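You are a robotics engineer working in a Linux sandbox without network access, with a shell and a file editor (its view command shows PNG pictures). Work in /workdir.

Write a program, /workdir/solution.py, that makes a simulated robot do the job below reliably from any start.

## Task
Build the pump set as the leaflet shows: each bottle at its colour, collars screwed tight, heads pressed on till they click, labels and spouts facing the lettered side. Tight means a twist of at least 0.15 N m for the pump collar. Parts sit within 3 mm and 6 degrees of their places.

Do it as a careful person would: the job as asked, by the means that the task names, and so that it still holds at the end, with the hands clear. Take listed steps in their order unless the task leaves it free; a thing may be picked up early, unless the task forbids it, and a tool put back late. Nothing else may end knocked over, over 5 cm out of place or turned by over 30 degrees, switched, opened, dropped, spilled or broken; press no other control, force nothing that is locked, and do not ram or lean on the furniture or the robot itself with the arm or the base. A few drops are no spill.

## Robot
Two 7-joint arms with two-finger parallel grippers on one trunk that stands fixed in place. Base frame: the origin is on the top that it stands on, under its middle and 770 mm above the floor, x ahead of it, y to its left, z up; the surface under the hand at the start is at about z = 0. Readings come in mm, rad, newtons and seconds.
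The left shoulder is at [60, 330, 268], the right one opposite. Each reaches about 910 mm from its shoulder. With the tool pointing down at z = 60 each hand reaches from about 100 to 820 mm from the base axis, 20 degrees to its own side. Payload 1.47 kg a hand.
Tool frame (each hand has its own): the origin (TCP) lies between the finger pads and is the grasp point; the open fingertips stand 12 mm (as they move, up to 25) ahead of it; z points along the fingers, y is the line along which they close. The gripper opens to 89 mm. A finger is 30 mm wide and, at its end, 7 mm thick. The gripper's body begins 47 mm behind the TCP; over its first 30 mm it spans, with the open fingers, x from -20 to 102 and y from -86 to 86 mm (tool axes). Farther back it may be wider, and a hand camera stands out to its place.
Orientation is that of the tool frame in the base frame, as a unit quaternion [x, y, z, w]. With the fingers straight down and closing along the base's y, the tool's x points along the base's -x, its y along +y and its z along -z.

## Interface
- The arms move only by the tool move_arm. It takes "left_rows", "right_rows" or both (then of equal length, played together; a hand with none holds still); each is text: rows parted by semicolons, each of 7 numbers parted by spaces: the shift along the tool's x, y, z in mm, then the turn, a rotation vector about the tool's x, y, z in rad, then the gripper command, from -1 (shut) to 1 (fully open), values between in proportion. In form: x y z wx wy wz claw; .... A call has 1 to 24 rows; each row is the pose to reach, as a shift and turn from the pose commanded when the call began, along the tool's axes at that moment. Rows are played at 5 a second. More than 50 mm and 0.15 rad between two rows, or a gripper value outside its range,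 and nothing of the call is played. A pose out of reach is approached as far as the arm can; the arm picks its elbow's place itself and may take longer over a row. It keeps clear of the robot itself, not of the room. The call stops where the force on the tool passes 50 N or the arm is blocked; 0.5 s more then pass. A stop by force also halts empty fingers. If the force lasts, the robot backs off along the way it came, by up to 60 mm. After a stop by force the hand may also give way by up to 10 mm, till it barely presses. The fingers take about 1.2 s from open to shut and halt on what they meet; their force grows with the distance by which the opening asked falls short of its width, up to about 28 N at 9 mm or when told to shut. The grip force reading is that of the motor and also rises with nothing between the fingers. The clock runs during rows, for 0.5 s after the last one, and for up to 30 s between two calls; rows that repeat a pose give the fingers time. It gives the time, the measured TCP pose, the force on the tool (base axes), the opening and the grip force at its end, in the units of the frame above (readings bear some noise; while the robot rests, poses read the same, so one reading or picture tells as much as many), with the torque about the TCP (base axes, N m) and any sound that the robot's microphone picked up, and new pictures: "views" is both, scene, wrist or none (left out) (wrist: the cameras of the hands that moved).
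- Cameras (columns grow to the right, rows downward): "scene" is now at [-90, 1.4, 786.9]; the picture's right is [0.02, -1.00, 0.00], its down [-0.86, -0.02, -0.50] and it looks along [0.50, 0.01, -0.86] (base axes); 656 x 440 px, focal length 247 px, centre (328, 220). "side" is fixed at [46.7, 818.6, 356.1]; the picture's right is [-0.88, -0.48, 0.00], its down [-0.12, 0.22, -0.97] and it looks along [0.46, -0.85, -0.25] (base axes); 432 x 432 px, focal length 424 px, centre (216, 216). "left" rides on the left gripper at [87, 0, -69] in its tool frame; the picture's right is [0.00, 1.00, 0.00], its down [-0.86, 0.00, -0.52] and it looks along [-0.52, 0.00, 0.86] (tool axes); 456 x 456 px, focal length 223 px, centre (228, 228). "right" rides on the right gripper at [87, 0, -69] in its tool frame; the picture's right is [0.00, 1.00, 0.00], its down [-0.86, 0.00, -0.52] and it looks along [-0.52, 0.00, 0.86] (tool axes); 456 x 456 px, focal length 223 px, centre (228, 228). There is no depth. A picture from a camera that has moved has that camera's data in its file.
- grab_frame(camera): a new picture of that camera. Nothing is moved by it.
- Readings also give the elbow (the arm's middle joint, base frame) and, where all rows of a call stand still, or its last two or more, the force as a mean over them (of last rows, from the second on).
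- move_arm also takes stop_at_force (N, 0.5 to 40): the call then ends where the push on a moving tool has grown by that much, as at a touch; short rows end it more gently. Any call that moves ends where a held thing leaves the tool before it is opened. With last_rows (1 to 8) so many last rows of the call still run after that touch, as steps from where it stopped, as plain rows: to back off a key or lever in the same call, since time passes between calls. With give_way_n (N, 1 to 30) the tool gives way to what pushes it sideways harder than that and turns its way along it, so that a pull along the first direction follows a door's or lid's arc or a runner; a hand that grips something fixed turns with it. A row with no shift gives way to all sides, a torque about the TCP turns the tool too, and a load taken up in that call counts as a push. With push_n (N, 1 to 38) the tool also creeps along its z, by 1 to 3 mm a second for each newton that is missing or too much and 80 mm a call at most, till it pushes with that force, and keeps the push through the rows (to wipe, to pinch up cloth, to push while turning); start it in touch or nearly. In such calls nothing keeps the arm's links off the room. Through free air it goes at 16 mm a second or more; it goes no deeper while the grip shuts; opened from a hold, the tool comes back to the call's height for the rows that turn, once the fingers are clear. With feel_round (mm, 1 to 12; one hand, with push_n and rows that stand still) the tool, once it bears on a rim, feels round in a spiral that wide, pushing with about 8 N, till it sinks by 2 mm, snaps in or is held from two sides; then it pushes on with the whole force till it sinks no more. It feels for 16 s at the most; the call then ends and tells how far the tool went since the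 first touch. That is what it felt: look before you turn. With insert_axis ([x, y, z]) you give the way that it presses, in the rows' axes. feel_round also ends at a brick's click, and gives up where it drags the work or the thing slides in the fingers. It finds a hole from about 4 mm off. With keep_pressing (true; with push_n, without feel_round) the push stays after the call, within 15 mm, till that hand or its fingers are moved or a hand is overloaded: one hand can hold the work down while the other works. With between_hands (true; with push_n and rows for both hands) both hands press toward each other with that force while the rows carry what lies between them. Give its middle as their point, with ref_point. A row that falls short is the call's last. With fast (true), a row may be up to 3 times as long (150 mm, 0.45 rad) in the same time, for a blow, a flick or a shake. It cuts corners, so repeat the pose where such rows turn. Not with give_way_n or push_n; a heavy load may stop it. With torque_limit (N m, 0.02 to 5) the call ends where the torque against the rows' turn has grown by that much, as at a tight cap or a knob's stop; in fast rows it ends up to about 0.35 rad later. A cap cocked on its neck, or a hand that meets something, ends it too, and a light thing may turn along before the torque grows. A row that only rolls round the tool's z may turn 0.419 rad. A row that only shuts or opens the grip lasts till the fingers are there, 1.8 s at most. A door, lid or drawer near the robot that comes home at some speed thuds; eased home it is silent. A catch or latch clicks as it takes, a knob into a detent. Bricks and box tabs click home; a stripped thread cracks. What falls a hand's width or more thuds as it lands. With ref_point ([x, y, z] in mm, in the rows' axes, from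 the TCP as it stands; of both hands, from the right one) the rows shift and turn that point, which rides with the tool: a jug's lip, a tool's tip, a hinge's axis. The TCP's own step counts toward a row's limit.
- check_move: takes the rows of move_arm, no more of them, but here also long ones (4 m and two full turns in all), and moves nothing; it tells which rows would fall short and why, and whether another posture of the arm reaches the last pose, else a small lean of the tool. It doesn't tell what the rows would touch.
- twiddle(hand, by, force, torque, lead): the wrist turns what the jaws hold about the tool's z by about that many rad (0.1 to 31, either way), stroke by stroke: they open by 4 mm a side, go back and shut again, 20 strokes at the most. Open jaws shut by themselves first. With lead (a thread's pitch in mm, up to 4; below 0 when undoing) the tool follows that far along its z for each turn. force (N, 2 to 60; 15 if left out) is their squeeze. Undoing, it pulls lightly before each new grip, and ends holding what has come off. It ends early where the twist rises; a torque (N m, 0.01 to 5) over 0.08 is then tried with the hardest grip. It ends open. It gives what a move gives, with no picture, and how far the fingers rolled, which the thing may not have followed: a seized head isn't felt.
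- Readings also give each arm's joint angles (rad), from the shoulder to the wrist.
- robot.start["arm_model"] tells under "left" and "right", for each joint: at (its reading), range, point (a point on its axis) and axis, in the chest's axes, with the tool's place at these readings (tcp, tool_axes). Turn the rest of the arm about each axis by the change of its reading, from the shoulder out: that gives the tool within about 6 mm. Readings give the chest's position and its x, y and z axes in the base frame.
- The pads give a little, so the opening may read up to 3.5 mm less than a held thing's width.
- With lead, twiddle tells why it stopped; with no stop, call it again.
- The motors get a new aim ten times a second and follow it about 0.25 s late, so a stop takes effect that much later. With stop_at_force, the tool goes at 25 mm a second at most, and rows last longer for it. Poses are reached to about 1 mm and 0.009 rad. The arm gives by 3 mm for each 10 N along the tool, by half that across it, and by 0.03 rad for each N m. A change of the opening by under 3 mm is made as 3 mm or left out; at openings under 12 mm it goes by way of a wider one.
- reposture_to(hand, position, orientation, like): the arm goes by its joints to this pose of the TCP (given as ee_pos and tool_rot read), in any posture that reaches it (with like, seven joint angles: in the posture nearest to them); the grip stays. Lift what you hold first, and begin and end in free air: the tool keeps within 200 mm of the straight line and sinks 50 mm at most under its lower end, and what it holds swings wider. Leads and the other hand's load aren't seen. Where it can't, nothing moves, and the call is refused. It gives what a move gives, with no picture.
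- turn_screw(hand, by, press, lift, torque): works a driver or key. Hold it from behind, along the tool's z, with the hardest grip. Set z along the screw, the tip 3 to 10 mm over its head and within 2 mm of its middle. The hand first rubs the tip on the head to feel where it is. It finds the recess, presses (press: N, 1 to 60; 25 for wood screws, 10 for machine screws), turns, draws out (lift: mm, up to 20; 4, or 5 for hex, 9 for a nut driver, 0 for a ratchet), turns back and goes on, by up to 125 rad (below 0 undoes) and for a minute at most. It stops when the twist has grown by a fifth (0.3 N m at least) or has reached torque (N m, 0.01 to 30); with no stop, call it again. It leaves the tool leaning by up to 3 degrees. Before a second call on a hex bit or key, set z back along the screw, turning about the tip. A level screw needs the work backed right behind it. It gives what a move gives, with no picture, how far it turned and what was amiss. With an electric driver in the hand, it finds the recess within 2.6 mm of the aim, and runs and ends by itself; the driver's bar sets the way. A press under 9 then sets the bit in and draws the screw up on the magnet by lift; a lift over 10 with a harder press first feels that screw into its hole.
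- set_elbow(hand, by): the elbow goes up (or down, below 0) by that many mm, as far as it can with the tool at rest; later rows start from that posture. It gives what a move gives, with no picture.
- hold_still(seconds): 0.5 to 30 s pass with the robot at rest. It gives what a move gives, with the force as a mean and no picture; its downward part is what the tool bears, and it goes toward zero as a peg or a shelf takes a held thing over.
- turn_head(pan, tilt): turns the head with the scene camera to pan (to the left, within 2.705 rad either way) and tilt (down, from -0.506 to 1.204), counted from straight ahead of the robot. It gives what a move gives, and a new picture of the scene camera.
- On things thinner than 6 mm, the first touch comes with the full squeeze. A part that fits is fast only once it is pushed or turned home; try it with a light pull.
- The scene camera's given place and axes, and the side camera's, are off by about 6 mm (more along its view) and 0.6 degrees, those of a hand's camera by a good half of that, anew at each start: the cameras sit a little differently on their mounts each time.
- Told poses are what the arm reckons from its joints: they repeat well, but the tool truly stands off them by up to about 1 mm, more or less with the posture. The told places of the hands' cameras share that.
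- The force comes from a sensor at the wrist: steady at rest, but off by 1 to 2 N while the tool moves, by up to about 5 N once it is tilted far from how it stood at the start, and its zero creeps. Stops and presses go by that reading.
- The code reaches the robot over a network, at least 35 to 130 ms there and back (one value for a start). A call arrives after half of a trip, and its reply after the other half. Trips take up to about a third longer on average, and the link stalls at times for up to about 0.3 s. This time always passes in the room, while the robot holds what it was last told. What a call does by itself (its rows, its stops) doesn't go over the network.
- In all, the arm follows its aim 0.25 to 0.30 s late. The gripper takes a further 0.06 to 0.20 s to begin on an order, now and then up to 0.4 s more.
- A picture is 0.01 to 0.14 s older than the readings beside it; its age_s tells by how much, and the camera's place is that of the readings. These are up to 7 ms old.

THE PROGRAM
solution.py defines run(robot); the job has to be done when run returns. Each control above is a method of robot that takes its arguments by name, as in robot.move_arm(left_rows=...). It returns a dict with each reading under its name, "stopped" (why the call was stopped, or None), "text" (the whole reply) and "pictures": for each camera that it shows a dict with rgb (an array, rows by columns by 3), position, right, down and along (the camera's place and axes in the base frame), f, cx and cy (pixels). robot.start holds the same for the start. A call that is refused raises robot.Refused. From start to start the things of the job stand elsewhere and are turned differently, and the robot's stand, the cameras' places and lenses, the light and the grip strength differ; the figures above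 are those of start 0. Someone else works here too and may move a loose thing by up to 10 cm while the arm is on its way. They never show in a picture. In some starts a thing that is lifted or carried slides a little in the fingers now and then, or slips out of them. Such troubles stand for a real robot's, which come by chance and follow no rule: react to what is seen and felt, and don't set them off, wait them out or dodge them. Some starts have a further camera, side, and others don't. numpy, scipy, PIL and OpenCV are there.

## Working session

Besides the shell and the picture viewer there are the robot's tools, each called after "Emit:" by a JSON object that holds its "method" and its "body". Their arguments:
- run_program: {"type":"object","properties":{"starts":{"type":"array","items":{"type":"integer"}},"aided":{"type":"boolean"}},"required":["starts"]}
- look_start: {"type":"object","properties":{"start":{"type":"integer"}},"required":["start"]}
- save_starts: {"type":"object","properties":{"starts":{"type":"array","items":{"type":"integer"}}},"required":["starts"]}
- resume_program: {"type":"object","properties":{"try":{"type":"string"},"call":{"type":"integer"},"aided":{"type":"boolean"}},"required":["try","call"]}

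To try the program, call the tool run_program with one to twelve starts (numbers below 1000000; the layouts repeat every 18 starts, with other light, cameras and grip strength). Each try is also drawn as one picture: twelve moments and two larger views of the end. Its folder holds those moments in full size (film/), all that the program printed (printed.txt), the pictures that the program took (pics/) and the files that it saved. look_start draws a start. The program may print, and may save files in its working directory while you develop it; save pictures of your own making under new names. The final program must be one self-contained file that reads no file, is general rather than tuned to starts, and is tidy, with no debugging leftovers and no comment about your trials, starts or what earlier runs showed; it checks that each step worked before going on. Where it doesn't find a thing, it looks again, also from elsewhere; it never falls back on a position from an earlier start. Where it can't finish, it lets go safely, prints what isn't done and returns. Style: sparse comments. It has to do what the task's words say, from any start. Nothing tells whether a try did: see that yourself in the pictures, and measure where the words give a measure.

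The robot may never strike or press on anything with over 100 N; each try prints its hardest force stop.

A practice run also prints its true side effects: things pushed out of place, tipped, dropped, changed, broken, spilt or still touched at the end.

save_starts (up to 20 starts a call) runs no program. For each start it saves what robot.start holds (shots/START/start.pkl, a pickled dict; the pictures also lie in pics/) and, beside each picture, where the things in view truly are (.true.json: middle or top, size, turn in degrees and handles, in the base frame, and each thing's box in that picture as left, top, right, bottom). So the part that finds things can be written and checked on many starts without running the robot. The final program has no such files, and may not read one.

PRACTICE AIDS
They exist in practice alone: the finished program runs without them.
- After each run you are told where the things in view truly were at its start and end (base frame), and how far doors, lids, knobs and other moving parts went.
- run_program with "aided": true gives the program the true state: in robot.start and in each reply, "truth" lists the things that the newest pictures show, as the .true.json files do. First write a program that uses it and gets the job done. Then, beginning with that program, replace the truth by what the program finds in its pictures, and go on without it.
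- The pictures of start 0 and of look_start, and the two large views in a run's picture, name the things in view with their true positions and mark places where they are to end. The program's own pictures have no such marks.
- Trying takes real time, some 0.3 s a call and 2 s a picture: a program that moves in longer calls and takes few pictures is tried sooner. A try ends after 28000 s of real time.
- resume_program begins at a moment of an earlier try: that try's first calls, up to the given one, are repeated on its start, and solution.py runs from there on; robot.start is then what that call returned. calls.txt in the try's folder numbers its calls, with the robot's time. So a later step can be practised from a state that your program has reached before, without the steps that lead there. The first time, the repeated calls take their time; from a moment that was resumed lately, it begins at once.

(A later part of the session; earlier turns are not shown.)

```bash
cd /workdir; ls; wc -l src/*.py dev/*.py; cat src/10_geom.py src/20_shapes.py
```

```text
dev
pics
runs
shots
solution.py
src
start0
   126 src/10_geom.py
    77 src/20_shapes.py
   202 src/30_fit.py
   180 src/40_find.py
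   307 src/50_arm.py
    46 dev/base.py
    48 dev/cal1.py
    59 dev/cal2.py
    16 dev/cal3.py
    22 dev/col1.py
    10 dev/col2.py
    15 dev/d1.py
    22 dev/d2.py
    28 dev/d3.py
    14 dev/d4.py
    28 dev/d5.py
    28 dev/e1.py
    27 dev/e2.py
    33 dev/e3.py
    88 dev/e4.py
    51 dev/e5.py
    40 dev/e6.py
    45 dev/e7.py
    44 dev/e8.py
    53 dev/e9.py
    14 dev/fing.py
    17 dev/kin1.py
    33 dev/lib.py
    11 dev/list.py
    15 dev/list2.py
     8 dev/m2.py
    10 dev/mont.py
    18 dev/rect.py
    11 dev/sh1.py
     9 dev/sh2.py
    15 dev/sh3.py
    12 dev/sh4.py
    14 dev/sh5.py
    32 dev/shfit.py
    18 dev/show.py
     5 dev/t1.py
     7 dev/v1.py
    10 dev/v2.py
    11 dev/v3.py
    14 dev/v4.py
    16 dev/v5.py
    20 dev/v6.py
    11 dev/v7.py
    51 dev/xlib.py
  1991 total
"""Builds the pump set: bottles into the caddy, then pumps, collars and heads.

Lengths are in mm and angles in rad; a pose is a 4x4 matrix in the base frame.
"""
import functools
import itertools

import cv2
import numpy as np
from scipy.spatial import ConvexHull
from scipy.spatial.transform import Rotation

EX, EY, EZ = np.eye(3)


# ---------------------------------------------------------------- geometry

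def norm(v):
    return float(np.linalg.norm(v))


def unit(v):
    v = np.asarray(v, float)
    return v / np.maximum(np.linalg.norm(v, axis=-1, keepdims=True), 1e-12)


def pose(at=(0, 0, 0), turn=(0, 0, 0)):
    T = np.eye(4)
    T[:3, :3] = Rotation.from_rotvec(np.array(turn, float)).as_matrix()
    T[:3, 3] = at
    return T


def shift(x=0.0, y=0.0, z=0.0):
    return pose((x, y, z))


def spin(angle, axis=EZ):
    return pose(turn=angle * axis)


def frame(at, z, x):
    z = unit(z)
    x = unit(np.asarray(x, float) - z * np.dot(x, z))
    T = np.eye(4)
    T[:3] = np.column_stack([x, np.cross(z, x), z, at])
    return T


def inv(T):
    I = np.eye(4)
    I[:3, :3] = T[:3, :3].T
    I[:3, 3] = -T[:3, :3].T @ T[:3, 3]
    return I


def apply(T, X):
    return np.asarray(X, float) @ T[:3, :3].T + T[:3, 3]


def rotvec(T):
    return Rotation.from_matrix(T[..., :3, :3]).as_rotvec()


def between(a, b):
    return float(np.arccos(np.clip(np.dot(unit(a), unit(b)), -1, 1)))


def tilt(T):
    return between(T[:3, 2], EZ)


def heading(T):
    return float(np.arctan2(T[1, 0], T[0, 0]))


def wrap(angle, period=2 * np.pi):
    return (angle + period / 2) % period - period / 2


def gap(A, B):
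    return norm(A[:3, 3] - B[:3, 3])


def angles(n):
    return np.arange(n) * 2 * np.pi / n


def box(xs, ys, zs):
    return np.array(list(itertools.product(xs, ys, zs)), float)


def ring(r, z, n=32):
    a = angles(n)
    return np.column_stack([r * np.cos(a), r * np.sin(a), np.full(n, float(z))])


def lathe(*profile, n=32):
    return np.vstack([ring(r, z, n) for r, z in profile])


def pad(xs, ys, z):
    return box(xs, ys, [z])


class Piece:
    """A convex solid or, with a facing, a flat mark. tone tells how it stands out in a picture."""

    def __init__(self, points, tone=None, facing=None):
        self.points, self.tone, self.facing = np.asarray(points, float), tone, facing
        self.middle = (self.points.max(0) + self.points.min(0)) / 2
        self.radius = np.linalg.norm(self.points - self.middle, axis=1).max()
        if facing is None:
            self.planes = np.unique(ConvexHull(self.points).equations.round(4), axis=0)

    def distance(self, X):
        return (X @ self.planes[:, :3].T + self.planes[:, 3]).max(-1)

    def entry(self, eye, rays, grow=0.0):
        """Where each ray enters the solid, in units of its length; inf if it misses."""
        slope = rays @ self.planes[:, :3].T
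        slope[np.abs(slope) < 1e-9] = 1e-9
        t = (grow - self.planes[:, :3] @ eye - self.planes[:, 3]) / slope
        first = np.where(slope < 0, t, -np.inf).max(1)
        last = np.where(slope > 0, t, np.inf).min(1)
        return np.where((first < last) & (last > 0), first, np.inf)


# ---------------------------------------------------------------- shapes

# Weights on the outward slope of red, green, blue and warmth at an outline.
DARK, PALE = np.array([1, 1, 1, 0]) / 3, np.array([0, 0, -0.4, 0.8])
CAMERA = frame((87, 0, -69.3), (-0.5168, 0, 0.8561), EY)
OPEN = 88.8


def reach(width):
    """How far the fingertips stand ahead of the TCP."""
    return float(np.interp(width, (0, 10, 20, 34, 48, 70, 89), (24.3, 25.1, 25.3, 24.8, 23.2, 18.8, 12.1)))


def rounded(half_x, zs, ys, r):
    a = np.linspace(0, np.pi / 2, 5)
    return np.array([(sx * (half_x - r + r * np.cos(t)), y, z + sz * r * (np.sin(t) - 1))
                     for sx in (-1, 1) for z, sz in zip(zs, (-1, 1)) for t in a for y in ys])


def finger_pads(width):
    tip, y = reach(width), width / 2
    return [Piece(points * (1, side, 1), DARK) for side in (-1, 1) for points in (
        rounded(15, (tip - 37, tip - 0.4), (y, y + 1.8), 3), rounded(16, (tip - 39, tip), (y + 1.8, y + 6.5), 3))]


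def finger_backs(width):
    tip, y = reach(width), width / 2
    knee = (np.interp(width, (0, 25, 89), (54, 63, 86)), np.interp(width, (0, 25, 89), (-38, -42, -65)))
    parts = [box((-12, 12), (y + 6, y + 13), (tip - 45, tip - 9)),
             np.vstack([box((-16, 16), (y, y + 15), (tip - 38, tip - 52)), box((-16, 16), (8, 34), (-50,))]),
             np.vstack([box((-8, 8), (y + 6, y + 18), (tip - 39,)), box((-8, 8), (knee[0],), (knee[1] - 8, knee[1] + 6)),
                        box((-8, 8), (30, 52), (-75,))])]
    return [Piece(points * (1, side, 1)) for side in (-1, 1) for points in parts]


PALM = [Piece(np.vstack([box((-28, 28), (-48, 48), (-44,)), box((-38, 38), (-52, 52), (-120, -155))]))]
LENS = [Piece(np.vstack([box((72, 106), (-16, 16), (-64, -100)), box((30,), (-8, 8), (-130,))])),
        Piece(box((-61, -30), (-20, 20), (-78, -120)))]

PITCH, POCKET, CADDY_TOP = 74.0, 25.0, 40.0
CADDY = [Piece(box((-115, 115), (-40, 40), (0, CADDY_TOP)), PALE)]
for _x in (-PITCH, 0, PITCH):
    CADDY += [Piece(pad((_x - POCKET, _x + POCKET), (-POCKET, POCKET), CADDY_TOP), DARK, EZ),
              Piece(pad((_x - 20, _x + 20), (-36, -29), CADDY_TOP), DARK, EZ)]

COLOURS = ("teal", "purple", "orange")

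# Each part has its z along its axis and its label or spout toward -y.
BOTTLE = [Piece(np.vstack([rounded(h, (-h, h), (z,), 2.6)[:, (0, 2, 1)]
                           for h, z in ((20.4, 0), (23, 2.6), (23, 91.6), (21.7, 93))])),
          Piece(lathe((12, 93), (12, 112.2))), Piece(ring(9.2, 112.2), DARK, EZ)]

PUMP = [Piece(lathe((2.6, -97), (3.1, -96), (3.1, -38.5), n=16), PALE),
        Piece(lathe((3.6, -38.5), (7.6, -28.5), (7.6, 0), n=24), PALE), Piece(lathe((11.9, 0), (11.9, 2.5)), PALE),
        Piece(lathe((7.2, 2.5), (7.2, 19.5), n=24), PALE), Piece(lathe((4, 19.5), (4, 34.7), (3.2, 35.7), n=24), PALE)]

COLLAR = [Piece(lathe((16.9, 0), (16.9, 15.5), (15.6, 20))), Piece(ring(8.2, 20), DARK, EZ), Piece(ring(15.5, 20), None, EZ),
          Piece(ring(13.3, 0), DARK, -EZ), Piece(ring(16.8, 0), None, -EZ)]


def tube(*spine):
    return np.vstack([apply(frame(at, way, EX), ring(3.5, 0, 12)) for at, way in spine])


HEAD = [Piece(lathe((8.6, 0), (8.6, 11.3), n=24), DARK),
        Piece(lathe((9, 11.3), (12.2, 13), (12.2, 21.8), (11.2, 22.8)), DARK),
        Piece(tube(((0, -10, 18.9), -EY), ((0, -32.5, 17.1), (0, -1, -0.3))), DARK),
        Piece(tube(((0, -32.5, 17.1), (0, -1, -0.3)), ((0, -37.4, 12), (0, -1, -1))), DARK)]

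SHELF_TOP, SHELF_Y, PUMP_PITCH, BOARD_TOP = 112.0, 90.0, 62.0, 8.0
RACK = [Piece(box((-105, 105), (-125, 125), (0, BOARD_TOP))), Piece(box((-100, 100), (65, 115), (BOARD_TOP, SHELF_TOP)))]
RACK += [Piece(lathe((3, BOARD_TOP), (3, 19), n=8) + (x, -68, 0)) for x in (-PUMP_PITCH, 0, PUMP_PITCH)]
LEAFLET = [Piece(np.vstack([pad((-210, 210), (-97, 97), 0), pad((-210, 210), (25, 50), 267)]))]
MAST = [Piece(box((-80, 85), (-45, 45), (0, 70))), Piece(box((-130, 25), (-45, 45), (0, 900)))]
FEET = [Piece(lathe((66, 0), (66, 10), (50, 40), (50, 130), (62, 260), n=12) + (60, y, 0)) for y in (-330, 330)]
```

```bash
cd /workdir; cat src/30_fit.py src/40_find.py
```

```text
# ---------------------------------------------------------------- fitting shapes to pictures

class Mount:
    """Where a camera sits on what carries it, and the gains that undo its colour cast."""

    def __init__(self, told):
        self.told, self.T = told, told.copy()
        self.gains = np.ones(3, np.float32)


class View:
    def __init__(self, picture, mount, carrier, width=None):
        self.rgb = picture["rgb"].astype(np.float32)
        red, _, blue = cv2.split(self.rgb)
        self.layers = np.dstack([self.rgb, 255 * (red - blue) / (red + blue + 30)])
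        self.f, self.centre = picture["f"], np.array([picture["cx"], picture["cy"]]) - 0.5
        self.size = np.array(self.rgb.shape[1::-1])
        self.mount, self.carrier, self.width = mount, carrier, width
        self.hidden = np.zeros(self.rgb.shape[:2], np.uint8)
        if width is not None:
            self.cover(finger_pads(width) + finger_backs(width) + PALM, carrier, 3)

    @property
    def T(self):
        return self.carrier @ self.mount.T

    @property
    def eye(self):
        return self.T[:3, 3]

    def pixels(self, X):
        c = apply(inv(self.T), X)
        return self.centre + self.f * c[..., :2] / np.maximum(c[..., 2:], 1.0)

    def rays(self, uv):
        n = (np.asarray(uv, float) - self.centre) / self.f
        return np.concatenate([n, np.ones_like(n[..., :1])], -1) @ self.T[:3, :3].T

    def on_level(self, uv, z):
        rays = self.rays(uv)
        return self.eye + rays * (z - self.eye[2]) / np.minimum(rays[..., 2:], -0.05)

    def scale(self, X):
        """Pixels to the mm at X."""
        return self.f / max(apply(inv(self.T), X)[2], 1.0)

    def inside(self, uv, edge=2):
        return ((uv >= edge) & (uv <= self.size - 1 - edge)).all(-1)

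    def sample(self, image, uv, smooth=cv2.INTER_LINEAR):
        grid = np.asarray(uv, np.float32).reshape(-1, 1, 2)
        parts = [cv2.remap(image, grid[i:i + 30000], None, smooth, borderMode=cv2.BORDER_REPLICATE)
                 for i in range(0, len(grid), 30000)]
        return np.concatenate(parts).reshape(uv.shape[:-1] + image.shape[2:])

    def clear(self, uv):
        return self.inside(uv) & (self.sample(self.hidden, uv, cv2.INTER_NEAREST) == 0)

    def silhouette(self, pieces, T, grow=0):
        mask = np.zeros_like(self.hidden)
        for piece in pieces:
            X = apply(T, piece.points)
            if apply(inv(self.T), X)[:, 2].max() > 5:
                hull = cv2.convexHull(np.clip(self.pixels(X), -2e4, 2e4).astype(np.float32))
                cv2.fillConvexPoly(mask, np.round(hull * 16).astype(np.int32), 1, shift=4)
        return cv2.dilate(mask, disc(grow)) if grow else mask

    def cover(self, pieces, T, grow):
        self.hidden |= self.silhouette(pieces, T, grow)


def disc(r):
    return cv2.getStructuringElement(cv2.MORPH_ELLIPSE, (2 * r + 1, 2 * r + 1))


class Body:
    """A shape at a pose, which a fit may change by about slack (shift and turn, base axes)."""

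    def __init__(self, pieces, T, slack=(20, 20, 20, 0.5, 0.5, 0.5), pivot=(0, 0, 0), held=False, screens=()):
        self.pieces, self.T, self.guess = pieces, T.copy(), T.copy()
        self.slack, self.pivot = np.maximum(np.array(slack, float), 1e-5), np.array(pivot, float)
        self.held, self.screens = held, screens
        self.support, self.count = 0.0, 0

    def seen_from(self, view):
        return view.carrier @ self.T if self.held else self.T


def outline(body, view, spacing=2.5):
    """The visible edge points of a body, with their outward normals in the picture and their tones."""
    T = body.seen_from(view)
    eye = apply(inv(T), view.eye)
    solids = [p for p in body.pieces if p.facing is None]
    found = [(np.zeros((0, 3)), np.zeros((0, 2)), np.zeros((0, 4)))]
    for piece in body.pieces:
        if piece.facing is not None and np.dot(unit(eye - piece.middle), piece.facing) < 0.2:
            continue
        X = apply(T, piece.points)
        if apply(inv(view.T), X)[:, 2].min() < 15:
            continue
        uv = view.pixels(X)
        order = cv2.convexHull(uv.astype(np.float32), returnPoints=False)[:, 0]
        step = uv[np.roll(order, -1)] - uv[order]
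        length = np.linalg.norm(step, axis=1)
        ends = np.cumsum(length)
        along = np.arange(spacing / 2, ends[-1], spacing)
        if len(along) < 3:
            continue
        i = np.searchsorted(ends, along)
        part = (1 - (ends[i] - along) / length[i])[:, None]
        P = piece.points[order[i]] * (1 - part) + piece.points[np.roll(order, -1)[i]] * part
        normal = unit(step[i])[:, ::-1] * (1, -1)
        at = view.pixels(apply(T, P))
        keep = view.inside(at) if body.held else view.clear(at)
        if not keep.any():
            continue
        P, normal, at = P[keep], normal[keep], at[keep]
        keep = np.ones(len(P), bool)
        beside = view.rays(at + 1.5 * normal) @ T[:3, :3]
        for other in solids:
            if other is piece:
                continue
            if piece.facing is None:
                keep &= np.isinf(other.entry(eye, beside))
            else:
                keep &= other.entry(eye, P - eye) > 1 - 1.5 / norm(eye)
        for pieces, S in body.screens:
            local = inv(view.carrier @ S if body.held else S) @ T
            for other in pieces:
                keep &= other.entry(apply(local, eye), (P - eye) @ local[:3, :3].T, 1.0) > 0.985
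        tone = np.zeros(4) if piece.tone is None else piece.tone
        found.append((P[keep], normal[keep], np.tile(tone, (keep.sum(), 1))))
    return [np.concatenate(column) for column in zip(*found)]


def find_edges(view, at, normal, tone, span):
    """For each outline point: how far along its normal the picture's edge lies, and how strong that is."""
    wide = max(3, int(1.2 * span))
    s = np.arange(-2 * span - wide - 1, 2 * span + wide + 1.1) / 2
    line = at[:, None] + s[None, :, None] * normal[:, None]
    side = normal[:, None, ::-1] * (1, -1)
    profile = sum(view.sample(view.layers, line + k * side, cv2.INTER_CUBIC) for k in (-1, 0, 1)) / 3
    n = len(s) - 2 * wide
    slope = sum(profile[:, wide + k:][:, :n] - profile[:, wide - k:][:, :n] for k in range(1, wide + 1)) / wide
    s = s[wide:-wide]
    strength = np.where(tone.any(1)[:, None], (slope * tone[:, None]).sum(2), np.linalg.norm(slope, axis=2) / 1.5)
    peak = (strength[:, 1:-1] >= strength[:, :-2]) & (strength[:, 1:-1] > strength[:, 2:])
    merit = np.where(peak, np.minimum(strength[:, 1:-1], 40 * span) * np.exp(-0.5 * (s[1:-1] / span) ** 2), 0)
    k, row = merit.argmax(1) + 1, np.arange(len(at))
    a, b, c = strength[row, k - 1], strength[row, k], strength[row, k + 1]
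    offset = s[k] + 0.25 * np.clip((c - a) / np.maximum(2 * b - a - c, 1e-6), -1, 1)
    return offset, np.where(merit.max(1) > 0, b, 0)


def refine(bodies, views, spans=(3, 2, 1, 0), mount=None):
    """Moves the bodies, and the camera's mount if given, till the outlines lie on the pictures' edges.

    spans tells, round by round, within how many mm the edges are sought.
    """
    n = 6 * len(bodies)
    for within in spans:
        pairs = []
        for (b, body), view in itertools.product(enumerate(bodies), views):
            P, normal, tone = outline(body, view)
            if len(P):
                X = apply(body.seen_from(view), P)
                at, span = view.pixels(X), np.clip(round(2 * within * view.scale(X.mean(0))) / 2, 1.5, 14)
                offset, strength = find_edges(view, at, normal, tone, span)
                pairs.append((b, view, P, normal, at + normal * offset[:, None], np.clip((strength - 6) / 20, 0, 1), span))
        for _ in range(4):
            H, g = np.zeros((n + 6, n + 6)), np.zeros(n + 6)
            hits = np.zeros((len(bodies), 2))
            for b, view, P, normal, edge, weight, span in pairs:
                body = bodies[b]
                T = body.seen_from(view)
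                X = apply(T, P)
                c = apply(inv(view.T), X)
                miss = ((view.pixels(X) - edge) * normal).sum(1)
                pull = view.f / c[:, 2:] * np.column_stack([normal, -(normal * c[:, :2]).sum(1) / c[:, 2]])
                own = pull @ (body.T @ inv(T) @ view.T)[:3, :3].T
                J = np.zeros((len(P), n + 6))
                J[:, 6 * b:6 * b + 6] = np.hstack([own, np.cross((P - body.pivot) @ body.T[:3, :3].T, own)])
                J[:, n:] = -np.hstack([pull, np.cross(c, pull)])
                w = weight / (1 + (miss / (0.5 * span - 0.3)) ** 2) ** 2
                H += J.T @ (J * w[:, None])
                g += J.T @ (w * miss)
                hits[b] += ((weight > 0.2) & (np.abs(miss) < 0.9)).sum(), len(P)
            slack = np.concatenate([body.slack for body in bodies] + [(2, 2, 3, 0.006, 0.006, 0.006) if mount else [1e-7] * 6])
            drift = [np.append(apply(body.T, body.pivot) - apply(body.guess, body.pivot), rotvec(body.T @ inv(body.guess)))
                     for body in bodies]
            moved = inv(mount.told) @ mount.T if mount else np.eye(4)
            drift = np.concatenate(drift + [moved[:3, 3], rotvec(moved)])
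            step = -np.linalg.solve(H + np.diag(slack ** -2), g + drift / slack ** 2)
            for b, body in enumerate(bodies):
                centre = apply(body.T, body.pivot)
                body.T = pose(centre + step[6 * b:6 * b + 3], step[6 * b + 3:6 * b + 6]) @ pose(-centre) @ body.T
                body.support, body.count = hits[b, 0] / max(hits[b, 1], 1), int(hits[b, 1])
            if mount:
                mount.T = mount.T @ pose(step[n:n + 3], step[n + 3:])
    return bodies[0]


# ---------------------------------------------------------------- finding things

def ramp(x, zero, one):
    return np.clip((x - zero) / (one - zero), 0, 1)


def balance(views):
    """Sets a camera's gains so that the table has the colour of wood."""
    spots = np.array([(x, y, 0) for x in range(120, 520, 10) for y in range(-480, 500, 10)], float)
    seen = []
    for view in views:
        uv = view.pixels(spots)
        seen.append(view.sample(view.rgb, uv)[view.clear(uv) & (np.linalg.norm(spots - view.eye, axis=1) < 520)])
    seen = np.vstack(seen) + 8
    views[0].mount.gains = np.float32((1.27, 1, 0.68) / np.median(seen / seen[:, 1:2], axis=0))


@functools.lru_cache(24)
def tints(view):
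    """Layers from 0 to 1 that tell how much each pixel looks like each material."""
    rgb = cv2.GaussianBlur(view.rgb * view.mount.gains, (0, 0), 0.7)
    rgb *= 150 / np.median(rgb.mean(2)[view.hidden == 0])
    r, g, b = cv2.split(np.log(rgb + 12))
    light = (r + g + b) / 3 - np.log(162)
    layers = {"teal": ramp(g - r, 0.08, 0.25), "purple": ramp(b - g, 0.1, 0.3) * ramp(r - g, 0, 0.1),
              "orange": ramp(r - g, 0.4, 0.55) * ramp(b - g, 0.1, -0.1), "dark": ramp(light, -0.1, -1.1),
              "hole": ramp(rgb.max(2), 70, 30), "board": ramp(r - g, 0.34, 0.08) * ramp(g - b, 0.02, 0.12)}
    plain = (1 - layers["teal"]) * (1 - layers["purple"])
    grey = plain * ramp(r - b, 0.5, 0.1)
    black = plain * ramp(rgb[..., 0] - 0.6 * rgb[..., 2], 80, 35)
    return dict(layers, grey=grey, white=grey * ramp(light, -0.3, 0.2), black=black)


@functools.lru_cache(24)
def steepness(view):
    """A weight for each pixel: high where it looks straight down."""
    uv = np.dstack(np.meshgrid(*map(np.arange, view.size)))
    return (ramp(-unit(view.rays(uv))[..., 2], 0.35, 1) ** 1.5 * (view.hidden == 0)).astype(np.float32)


def sweep(views, probes, turns, low, high, cell, screens=()):
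    """Scores the shape, turned each way, at each place of a level grid. Returns the scores and the places.

    A probe is a material, a weight and the shape's points that should (or, below 0, should not) show it.
    """
    size = np.round((np.array(high) - low) / cell).astype(int) + 1
    edge = int(max(np.linalg.norm(points, axis=1).max() for _, _, points in probes) / cell + 60 / cell) + 1
    whole = tuple(int(n) for n in size[::-1] + 2 * edge)
    corners = np.float32([(0, 0), (0, 1), (1, 0), (1, 1)]) * 50

    def warp(image, H):
        return cv2.warpPerspective(image, H, whole, flags=cv2.INTER_LINEAR | cv2.WARP_INVERSE_MAP)

    @functools.lru_cache(None)
    def sights(z):
        found = []
        for view in views:
            X = np.column_stack([low + (corners[:, ::-1] - edge) * cell, np.full(4, z)])
            c = apply(inv(view.T), X)
            c = np.column_stack([view.f * c[:, :2] + c[:, 2:] * view.centre, c[:, 2]])
            H = np.column_stack([(c[2] - c[0]) / 50, (c[1] - c[0]) / 50, c[0]])
            weight = steepness(view) * np.float32((400 / max(view.eye[2] - z, 100)) ** 1.5)
            tall = [(Piece(np.maximum(apply(T, piece.points), (-1e4, -1e4, z)), facing=EZ)) for pieces, T in screens
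                    for piece in pieces if apply(T, piece.points)[:, 2].max() > z + 10]
            weight = weight * (1 - view.silhouette(tall, np.eye(4)))
            found.append((H, warp(weight, H)))
        return found

    @functools.lru_cache(None)
    def level(tint, z, unseen):
        total = sum(weight * warp(tints(view)[tint], H) for view, (H, weight) in zip(views, sights(z)))
        return (total + 0.1 * unseen) / (sum(weight for _, weight in sights(z)) + 0.1)

    scores = np.zeros((len(turns), *size), np.float32)
    for score, T in zip(scores, turns):
        for tint, weight, points in probes:
            cells = np.round(apply(T, points) / (cell, cell, 4)).astype(int) + (edge, edge, 0)
            score += weight / len(points) * sum(
                level(tint, 4 * max(k, 0), 0.6 * (weight < 0))[i:i + size[0], j:j + size[1]] for i, j, k in cells)
    return scores, low + cell * np.dstack(np.meshgrid(*map(np.arange, size), indexing="ij"))


def peaks(scores, places, turns, count, apart):
    """The best poses, each some way from the others."""
    best, found = scores.max(0), []
    for _ in range(count):
        i, j = np.unravel_index(best.argmax(), best.shape)
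        found.append((float(best[i, j]), shift(*places[i, j]) @ turns[scores[:, i, j].argmax()]))
        best = np.where(np.linalg.norm(places - places[i, j], axis=2) < apart, -9, best)
    return found


def grid(xs, ys, z):
    return box(xs, ys, [z])


def border(x, y, z, step):
    xs, ys = (np.linspace(*span, int(abs(span[1] - span[0]) / step) + 2) for span in (x, y))
    return np.vstack([grid(xs, y, z), grid(x, ys[1:-1], z)])


CADDY_PROBES = [("white", 1, np.vstack([grid(np.linspace(-108, 108, 11), [33], 40), grid((-107, -37, 37, 107), (-32, -10, 10), 40)])),
                ("white", -0.7, border((-128, 128), (-53, 53), 40, 30))]
CADDY_PROBES += [(colour, 0.4, grid(PITCH * (k - 1) + np.array([-12, 0, 12]), (-35, -31), 40)) for k, colour in enumerate(COLOURS)]

RACK_PROBES = [("board", 1, border((-96, 96), (-116, 30), 8, 25)), ("board", -1, border((-116, 116), (-136, 30), 4, 25)[::1]),
               ("board", 0.5, grid((-90, -31, 31, 90), (72, 90, 108), 112)),
               ("white", 0.5, grid((-PUMP_PITCH, 0, PUMP_PITCH), [SHELF_Y], 120))]
RACK_PROBES[1] = ("board", -1, RACK_PROBES[1][2][(RACK_PROBES[1][2][:, 1] < 29) | (np.abs(RACK_PROBES[1][2][:, 0]) > 110)])

LEAFLET_PROBES = [("grey", 1, np.vstack([grid(np.linspace(-195, 195, 12), [-97 + 0.46 * z], z) for z in (16, 48, 100)])),
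                  ("grey", -1, np.vstack([grid(np.linspace(-195, 195, 12), [-115], 0), grid((-235, 235), (-95, -70, -45), 0)]))]
FLOOR = np.array([20, -620]), np.array([760, 640])


class Kind:
    """A sort of part: its shape, its looks and the ways it can lie."""

    def __init__(self, name, pieces, probes, lies, period=2 * np.pi):
        self.name, self.pieces, self.probes, self.period = name, pieces, probes, period
        self.points = np.vstack([piece.points for piece in pieces])
        self.middle = np.array([0, 0, (self.points[:, 2].min() + self.points[:, 2].max()) / 2])
        self.rests = []
        for lean, roll in lies:
            T = spin(lean, EX) @ spin(roll) @ pose(-self.middle)
            self.rests.append(shift(z=-apply(T, self.points)[:, 2].min()) @ T)

    def apart(self, A, B):
        """The angle between two poses, leaving out turns that the shape doesn't show."""
        D = inv(A) @ B
        return np.hypot(tilt(D), wrap(np.arctan2(D[1, 0] - D[0, 1], D[0, 0] + D[1, 1]), self.period))

    def turns(self, count, floors, rests=None):
        return [shift(z=z) @ spin(a) @ rest for z in floors for rest in rests or self.rests for a in angles(count)
                if a < self.period - 0.01 or 0.1 < tilt(rest) < 3]


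def bottle(colour):
    inside = np.vstack([box((-17, 17), (-17, 17), (8, 50, 76, 90)), ring(11, 104, 4)])
    outside = np.vstack([box((-31, 31), (-14, 14), (20, 90)), box((-14, 14), (-31, 31), (20, 90)), ring(20, 108, 4),
                         box((-10, 10), (-10, 10), (-9,)), [(0, 0, 120)] * 2])
    probes = [(colour, 1, inside), (colour, -0.8, outside), ("hole", 0.25, ring(5, 112, 4))]
    return Kind(colour + " bottle", BOTTLE, probes, [(0, 0), (0.22, 0), (0.22, np.pi / 4), (np.pi / 2, 0)], np.pi / 2)


BOTTLES = [bottle(colour) for colour in COLOURS]
PUMPS = Kind("pump", PUMP, [("white", 1, box([0], [0], (-80, -60, -40, -25, -15, -5, 0, 5, 15, 28))),
                            ("white", -1, lathe((12, -70), (16, -20), (16, 15), n=4))], [(1.48, 0)])
COLLARS = Kind("collar", COLLAR, [("grey", 1, lathe((12.5, 18), n=10)), ("dark", 0.6, lathe((3, 18), n=4)),
                                  ("dark", -0.6, lathe((12.5, 18), n=10)), ("grey", -1, lathe((25, 12), n=10))],
               [(0, 0), (np.pi, 0), (np.pi / 2, 0)], 0.1)
HEADS = Kind("head", HEAD, [("black", 1, np.vstack([lathe((4, 4), (7, 17), n=4), [(0, -17, 18.5), (0, -25, 18), (0, -33, 16)]])),
                            ("black", -1, np.vstack([lathe((19, 15), n=8)[[0, 1, 2, 3, 4, 5, 7]], box((-10, 10), (-28,), (17,)),
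                                                    [(0, -19, 4), (0, 0, -7), (0, 0, 30)]]))],
             [(0, 0), (np.pi, 0)] + [(lean, s * 1.34) for lean in (1.3, 1.57) for s in (-1, 1)])


def calibrate(near, far, caddy):
    """Finds how a hand's camera sits on it, from the caddy seen from several sides."""
    body = Body(CADDY, caddy, (20, 20, 0.7, 0.001, 0.001, 0.1))
    refine([body], near, (10, 8, 6, 4, 2), near[0].mount)
    return refine([body], near + far, (3, 2, 0, 0), near[0].mount)


def identify(kind, views, near, screens, within=16):
    """Fits the part near a place in each way that it may lie there. Returns the fits, the best first."""
    fits = []
    for rest in kind.rests:
        turns = kind.turns(36, (0, BOARD_TOP), [rest])
        scores, places = sweep(views, kind.probes, turns, near[:2] - within, near[:2] + within, 2, screens)
        scores, places = scores.reshape(len(turns), -1), places.reshape(-1, 2)
        order = np.argsort(-scores.max(1))
        reverse = next((k for k in order if kind.apart(turns[k], turns[order[0]]) > 2), order[2 % len(order)])
        fits += [Body(kind.pieces, shift(*places[scores[k].argmax()]) @ turns[k], (6, 6, 4, 0.25, 0.25, 0.3),
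                      kind.middle, screens=screens) for k in {*order[:2], reverse}]
    for spans in ((6, 4, 4, 3, 0), (3, 2, 2, 1, 0)):
        fits = sorted((refine([fit], views, spans) for fit in fits), key=lambda fit: -fit.support)[:5]
    return fits
```

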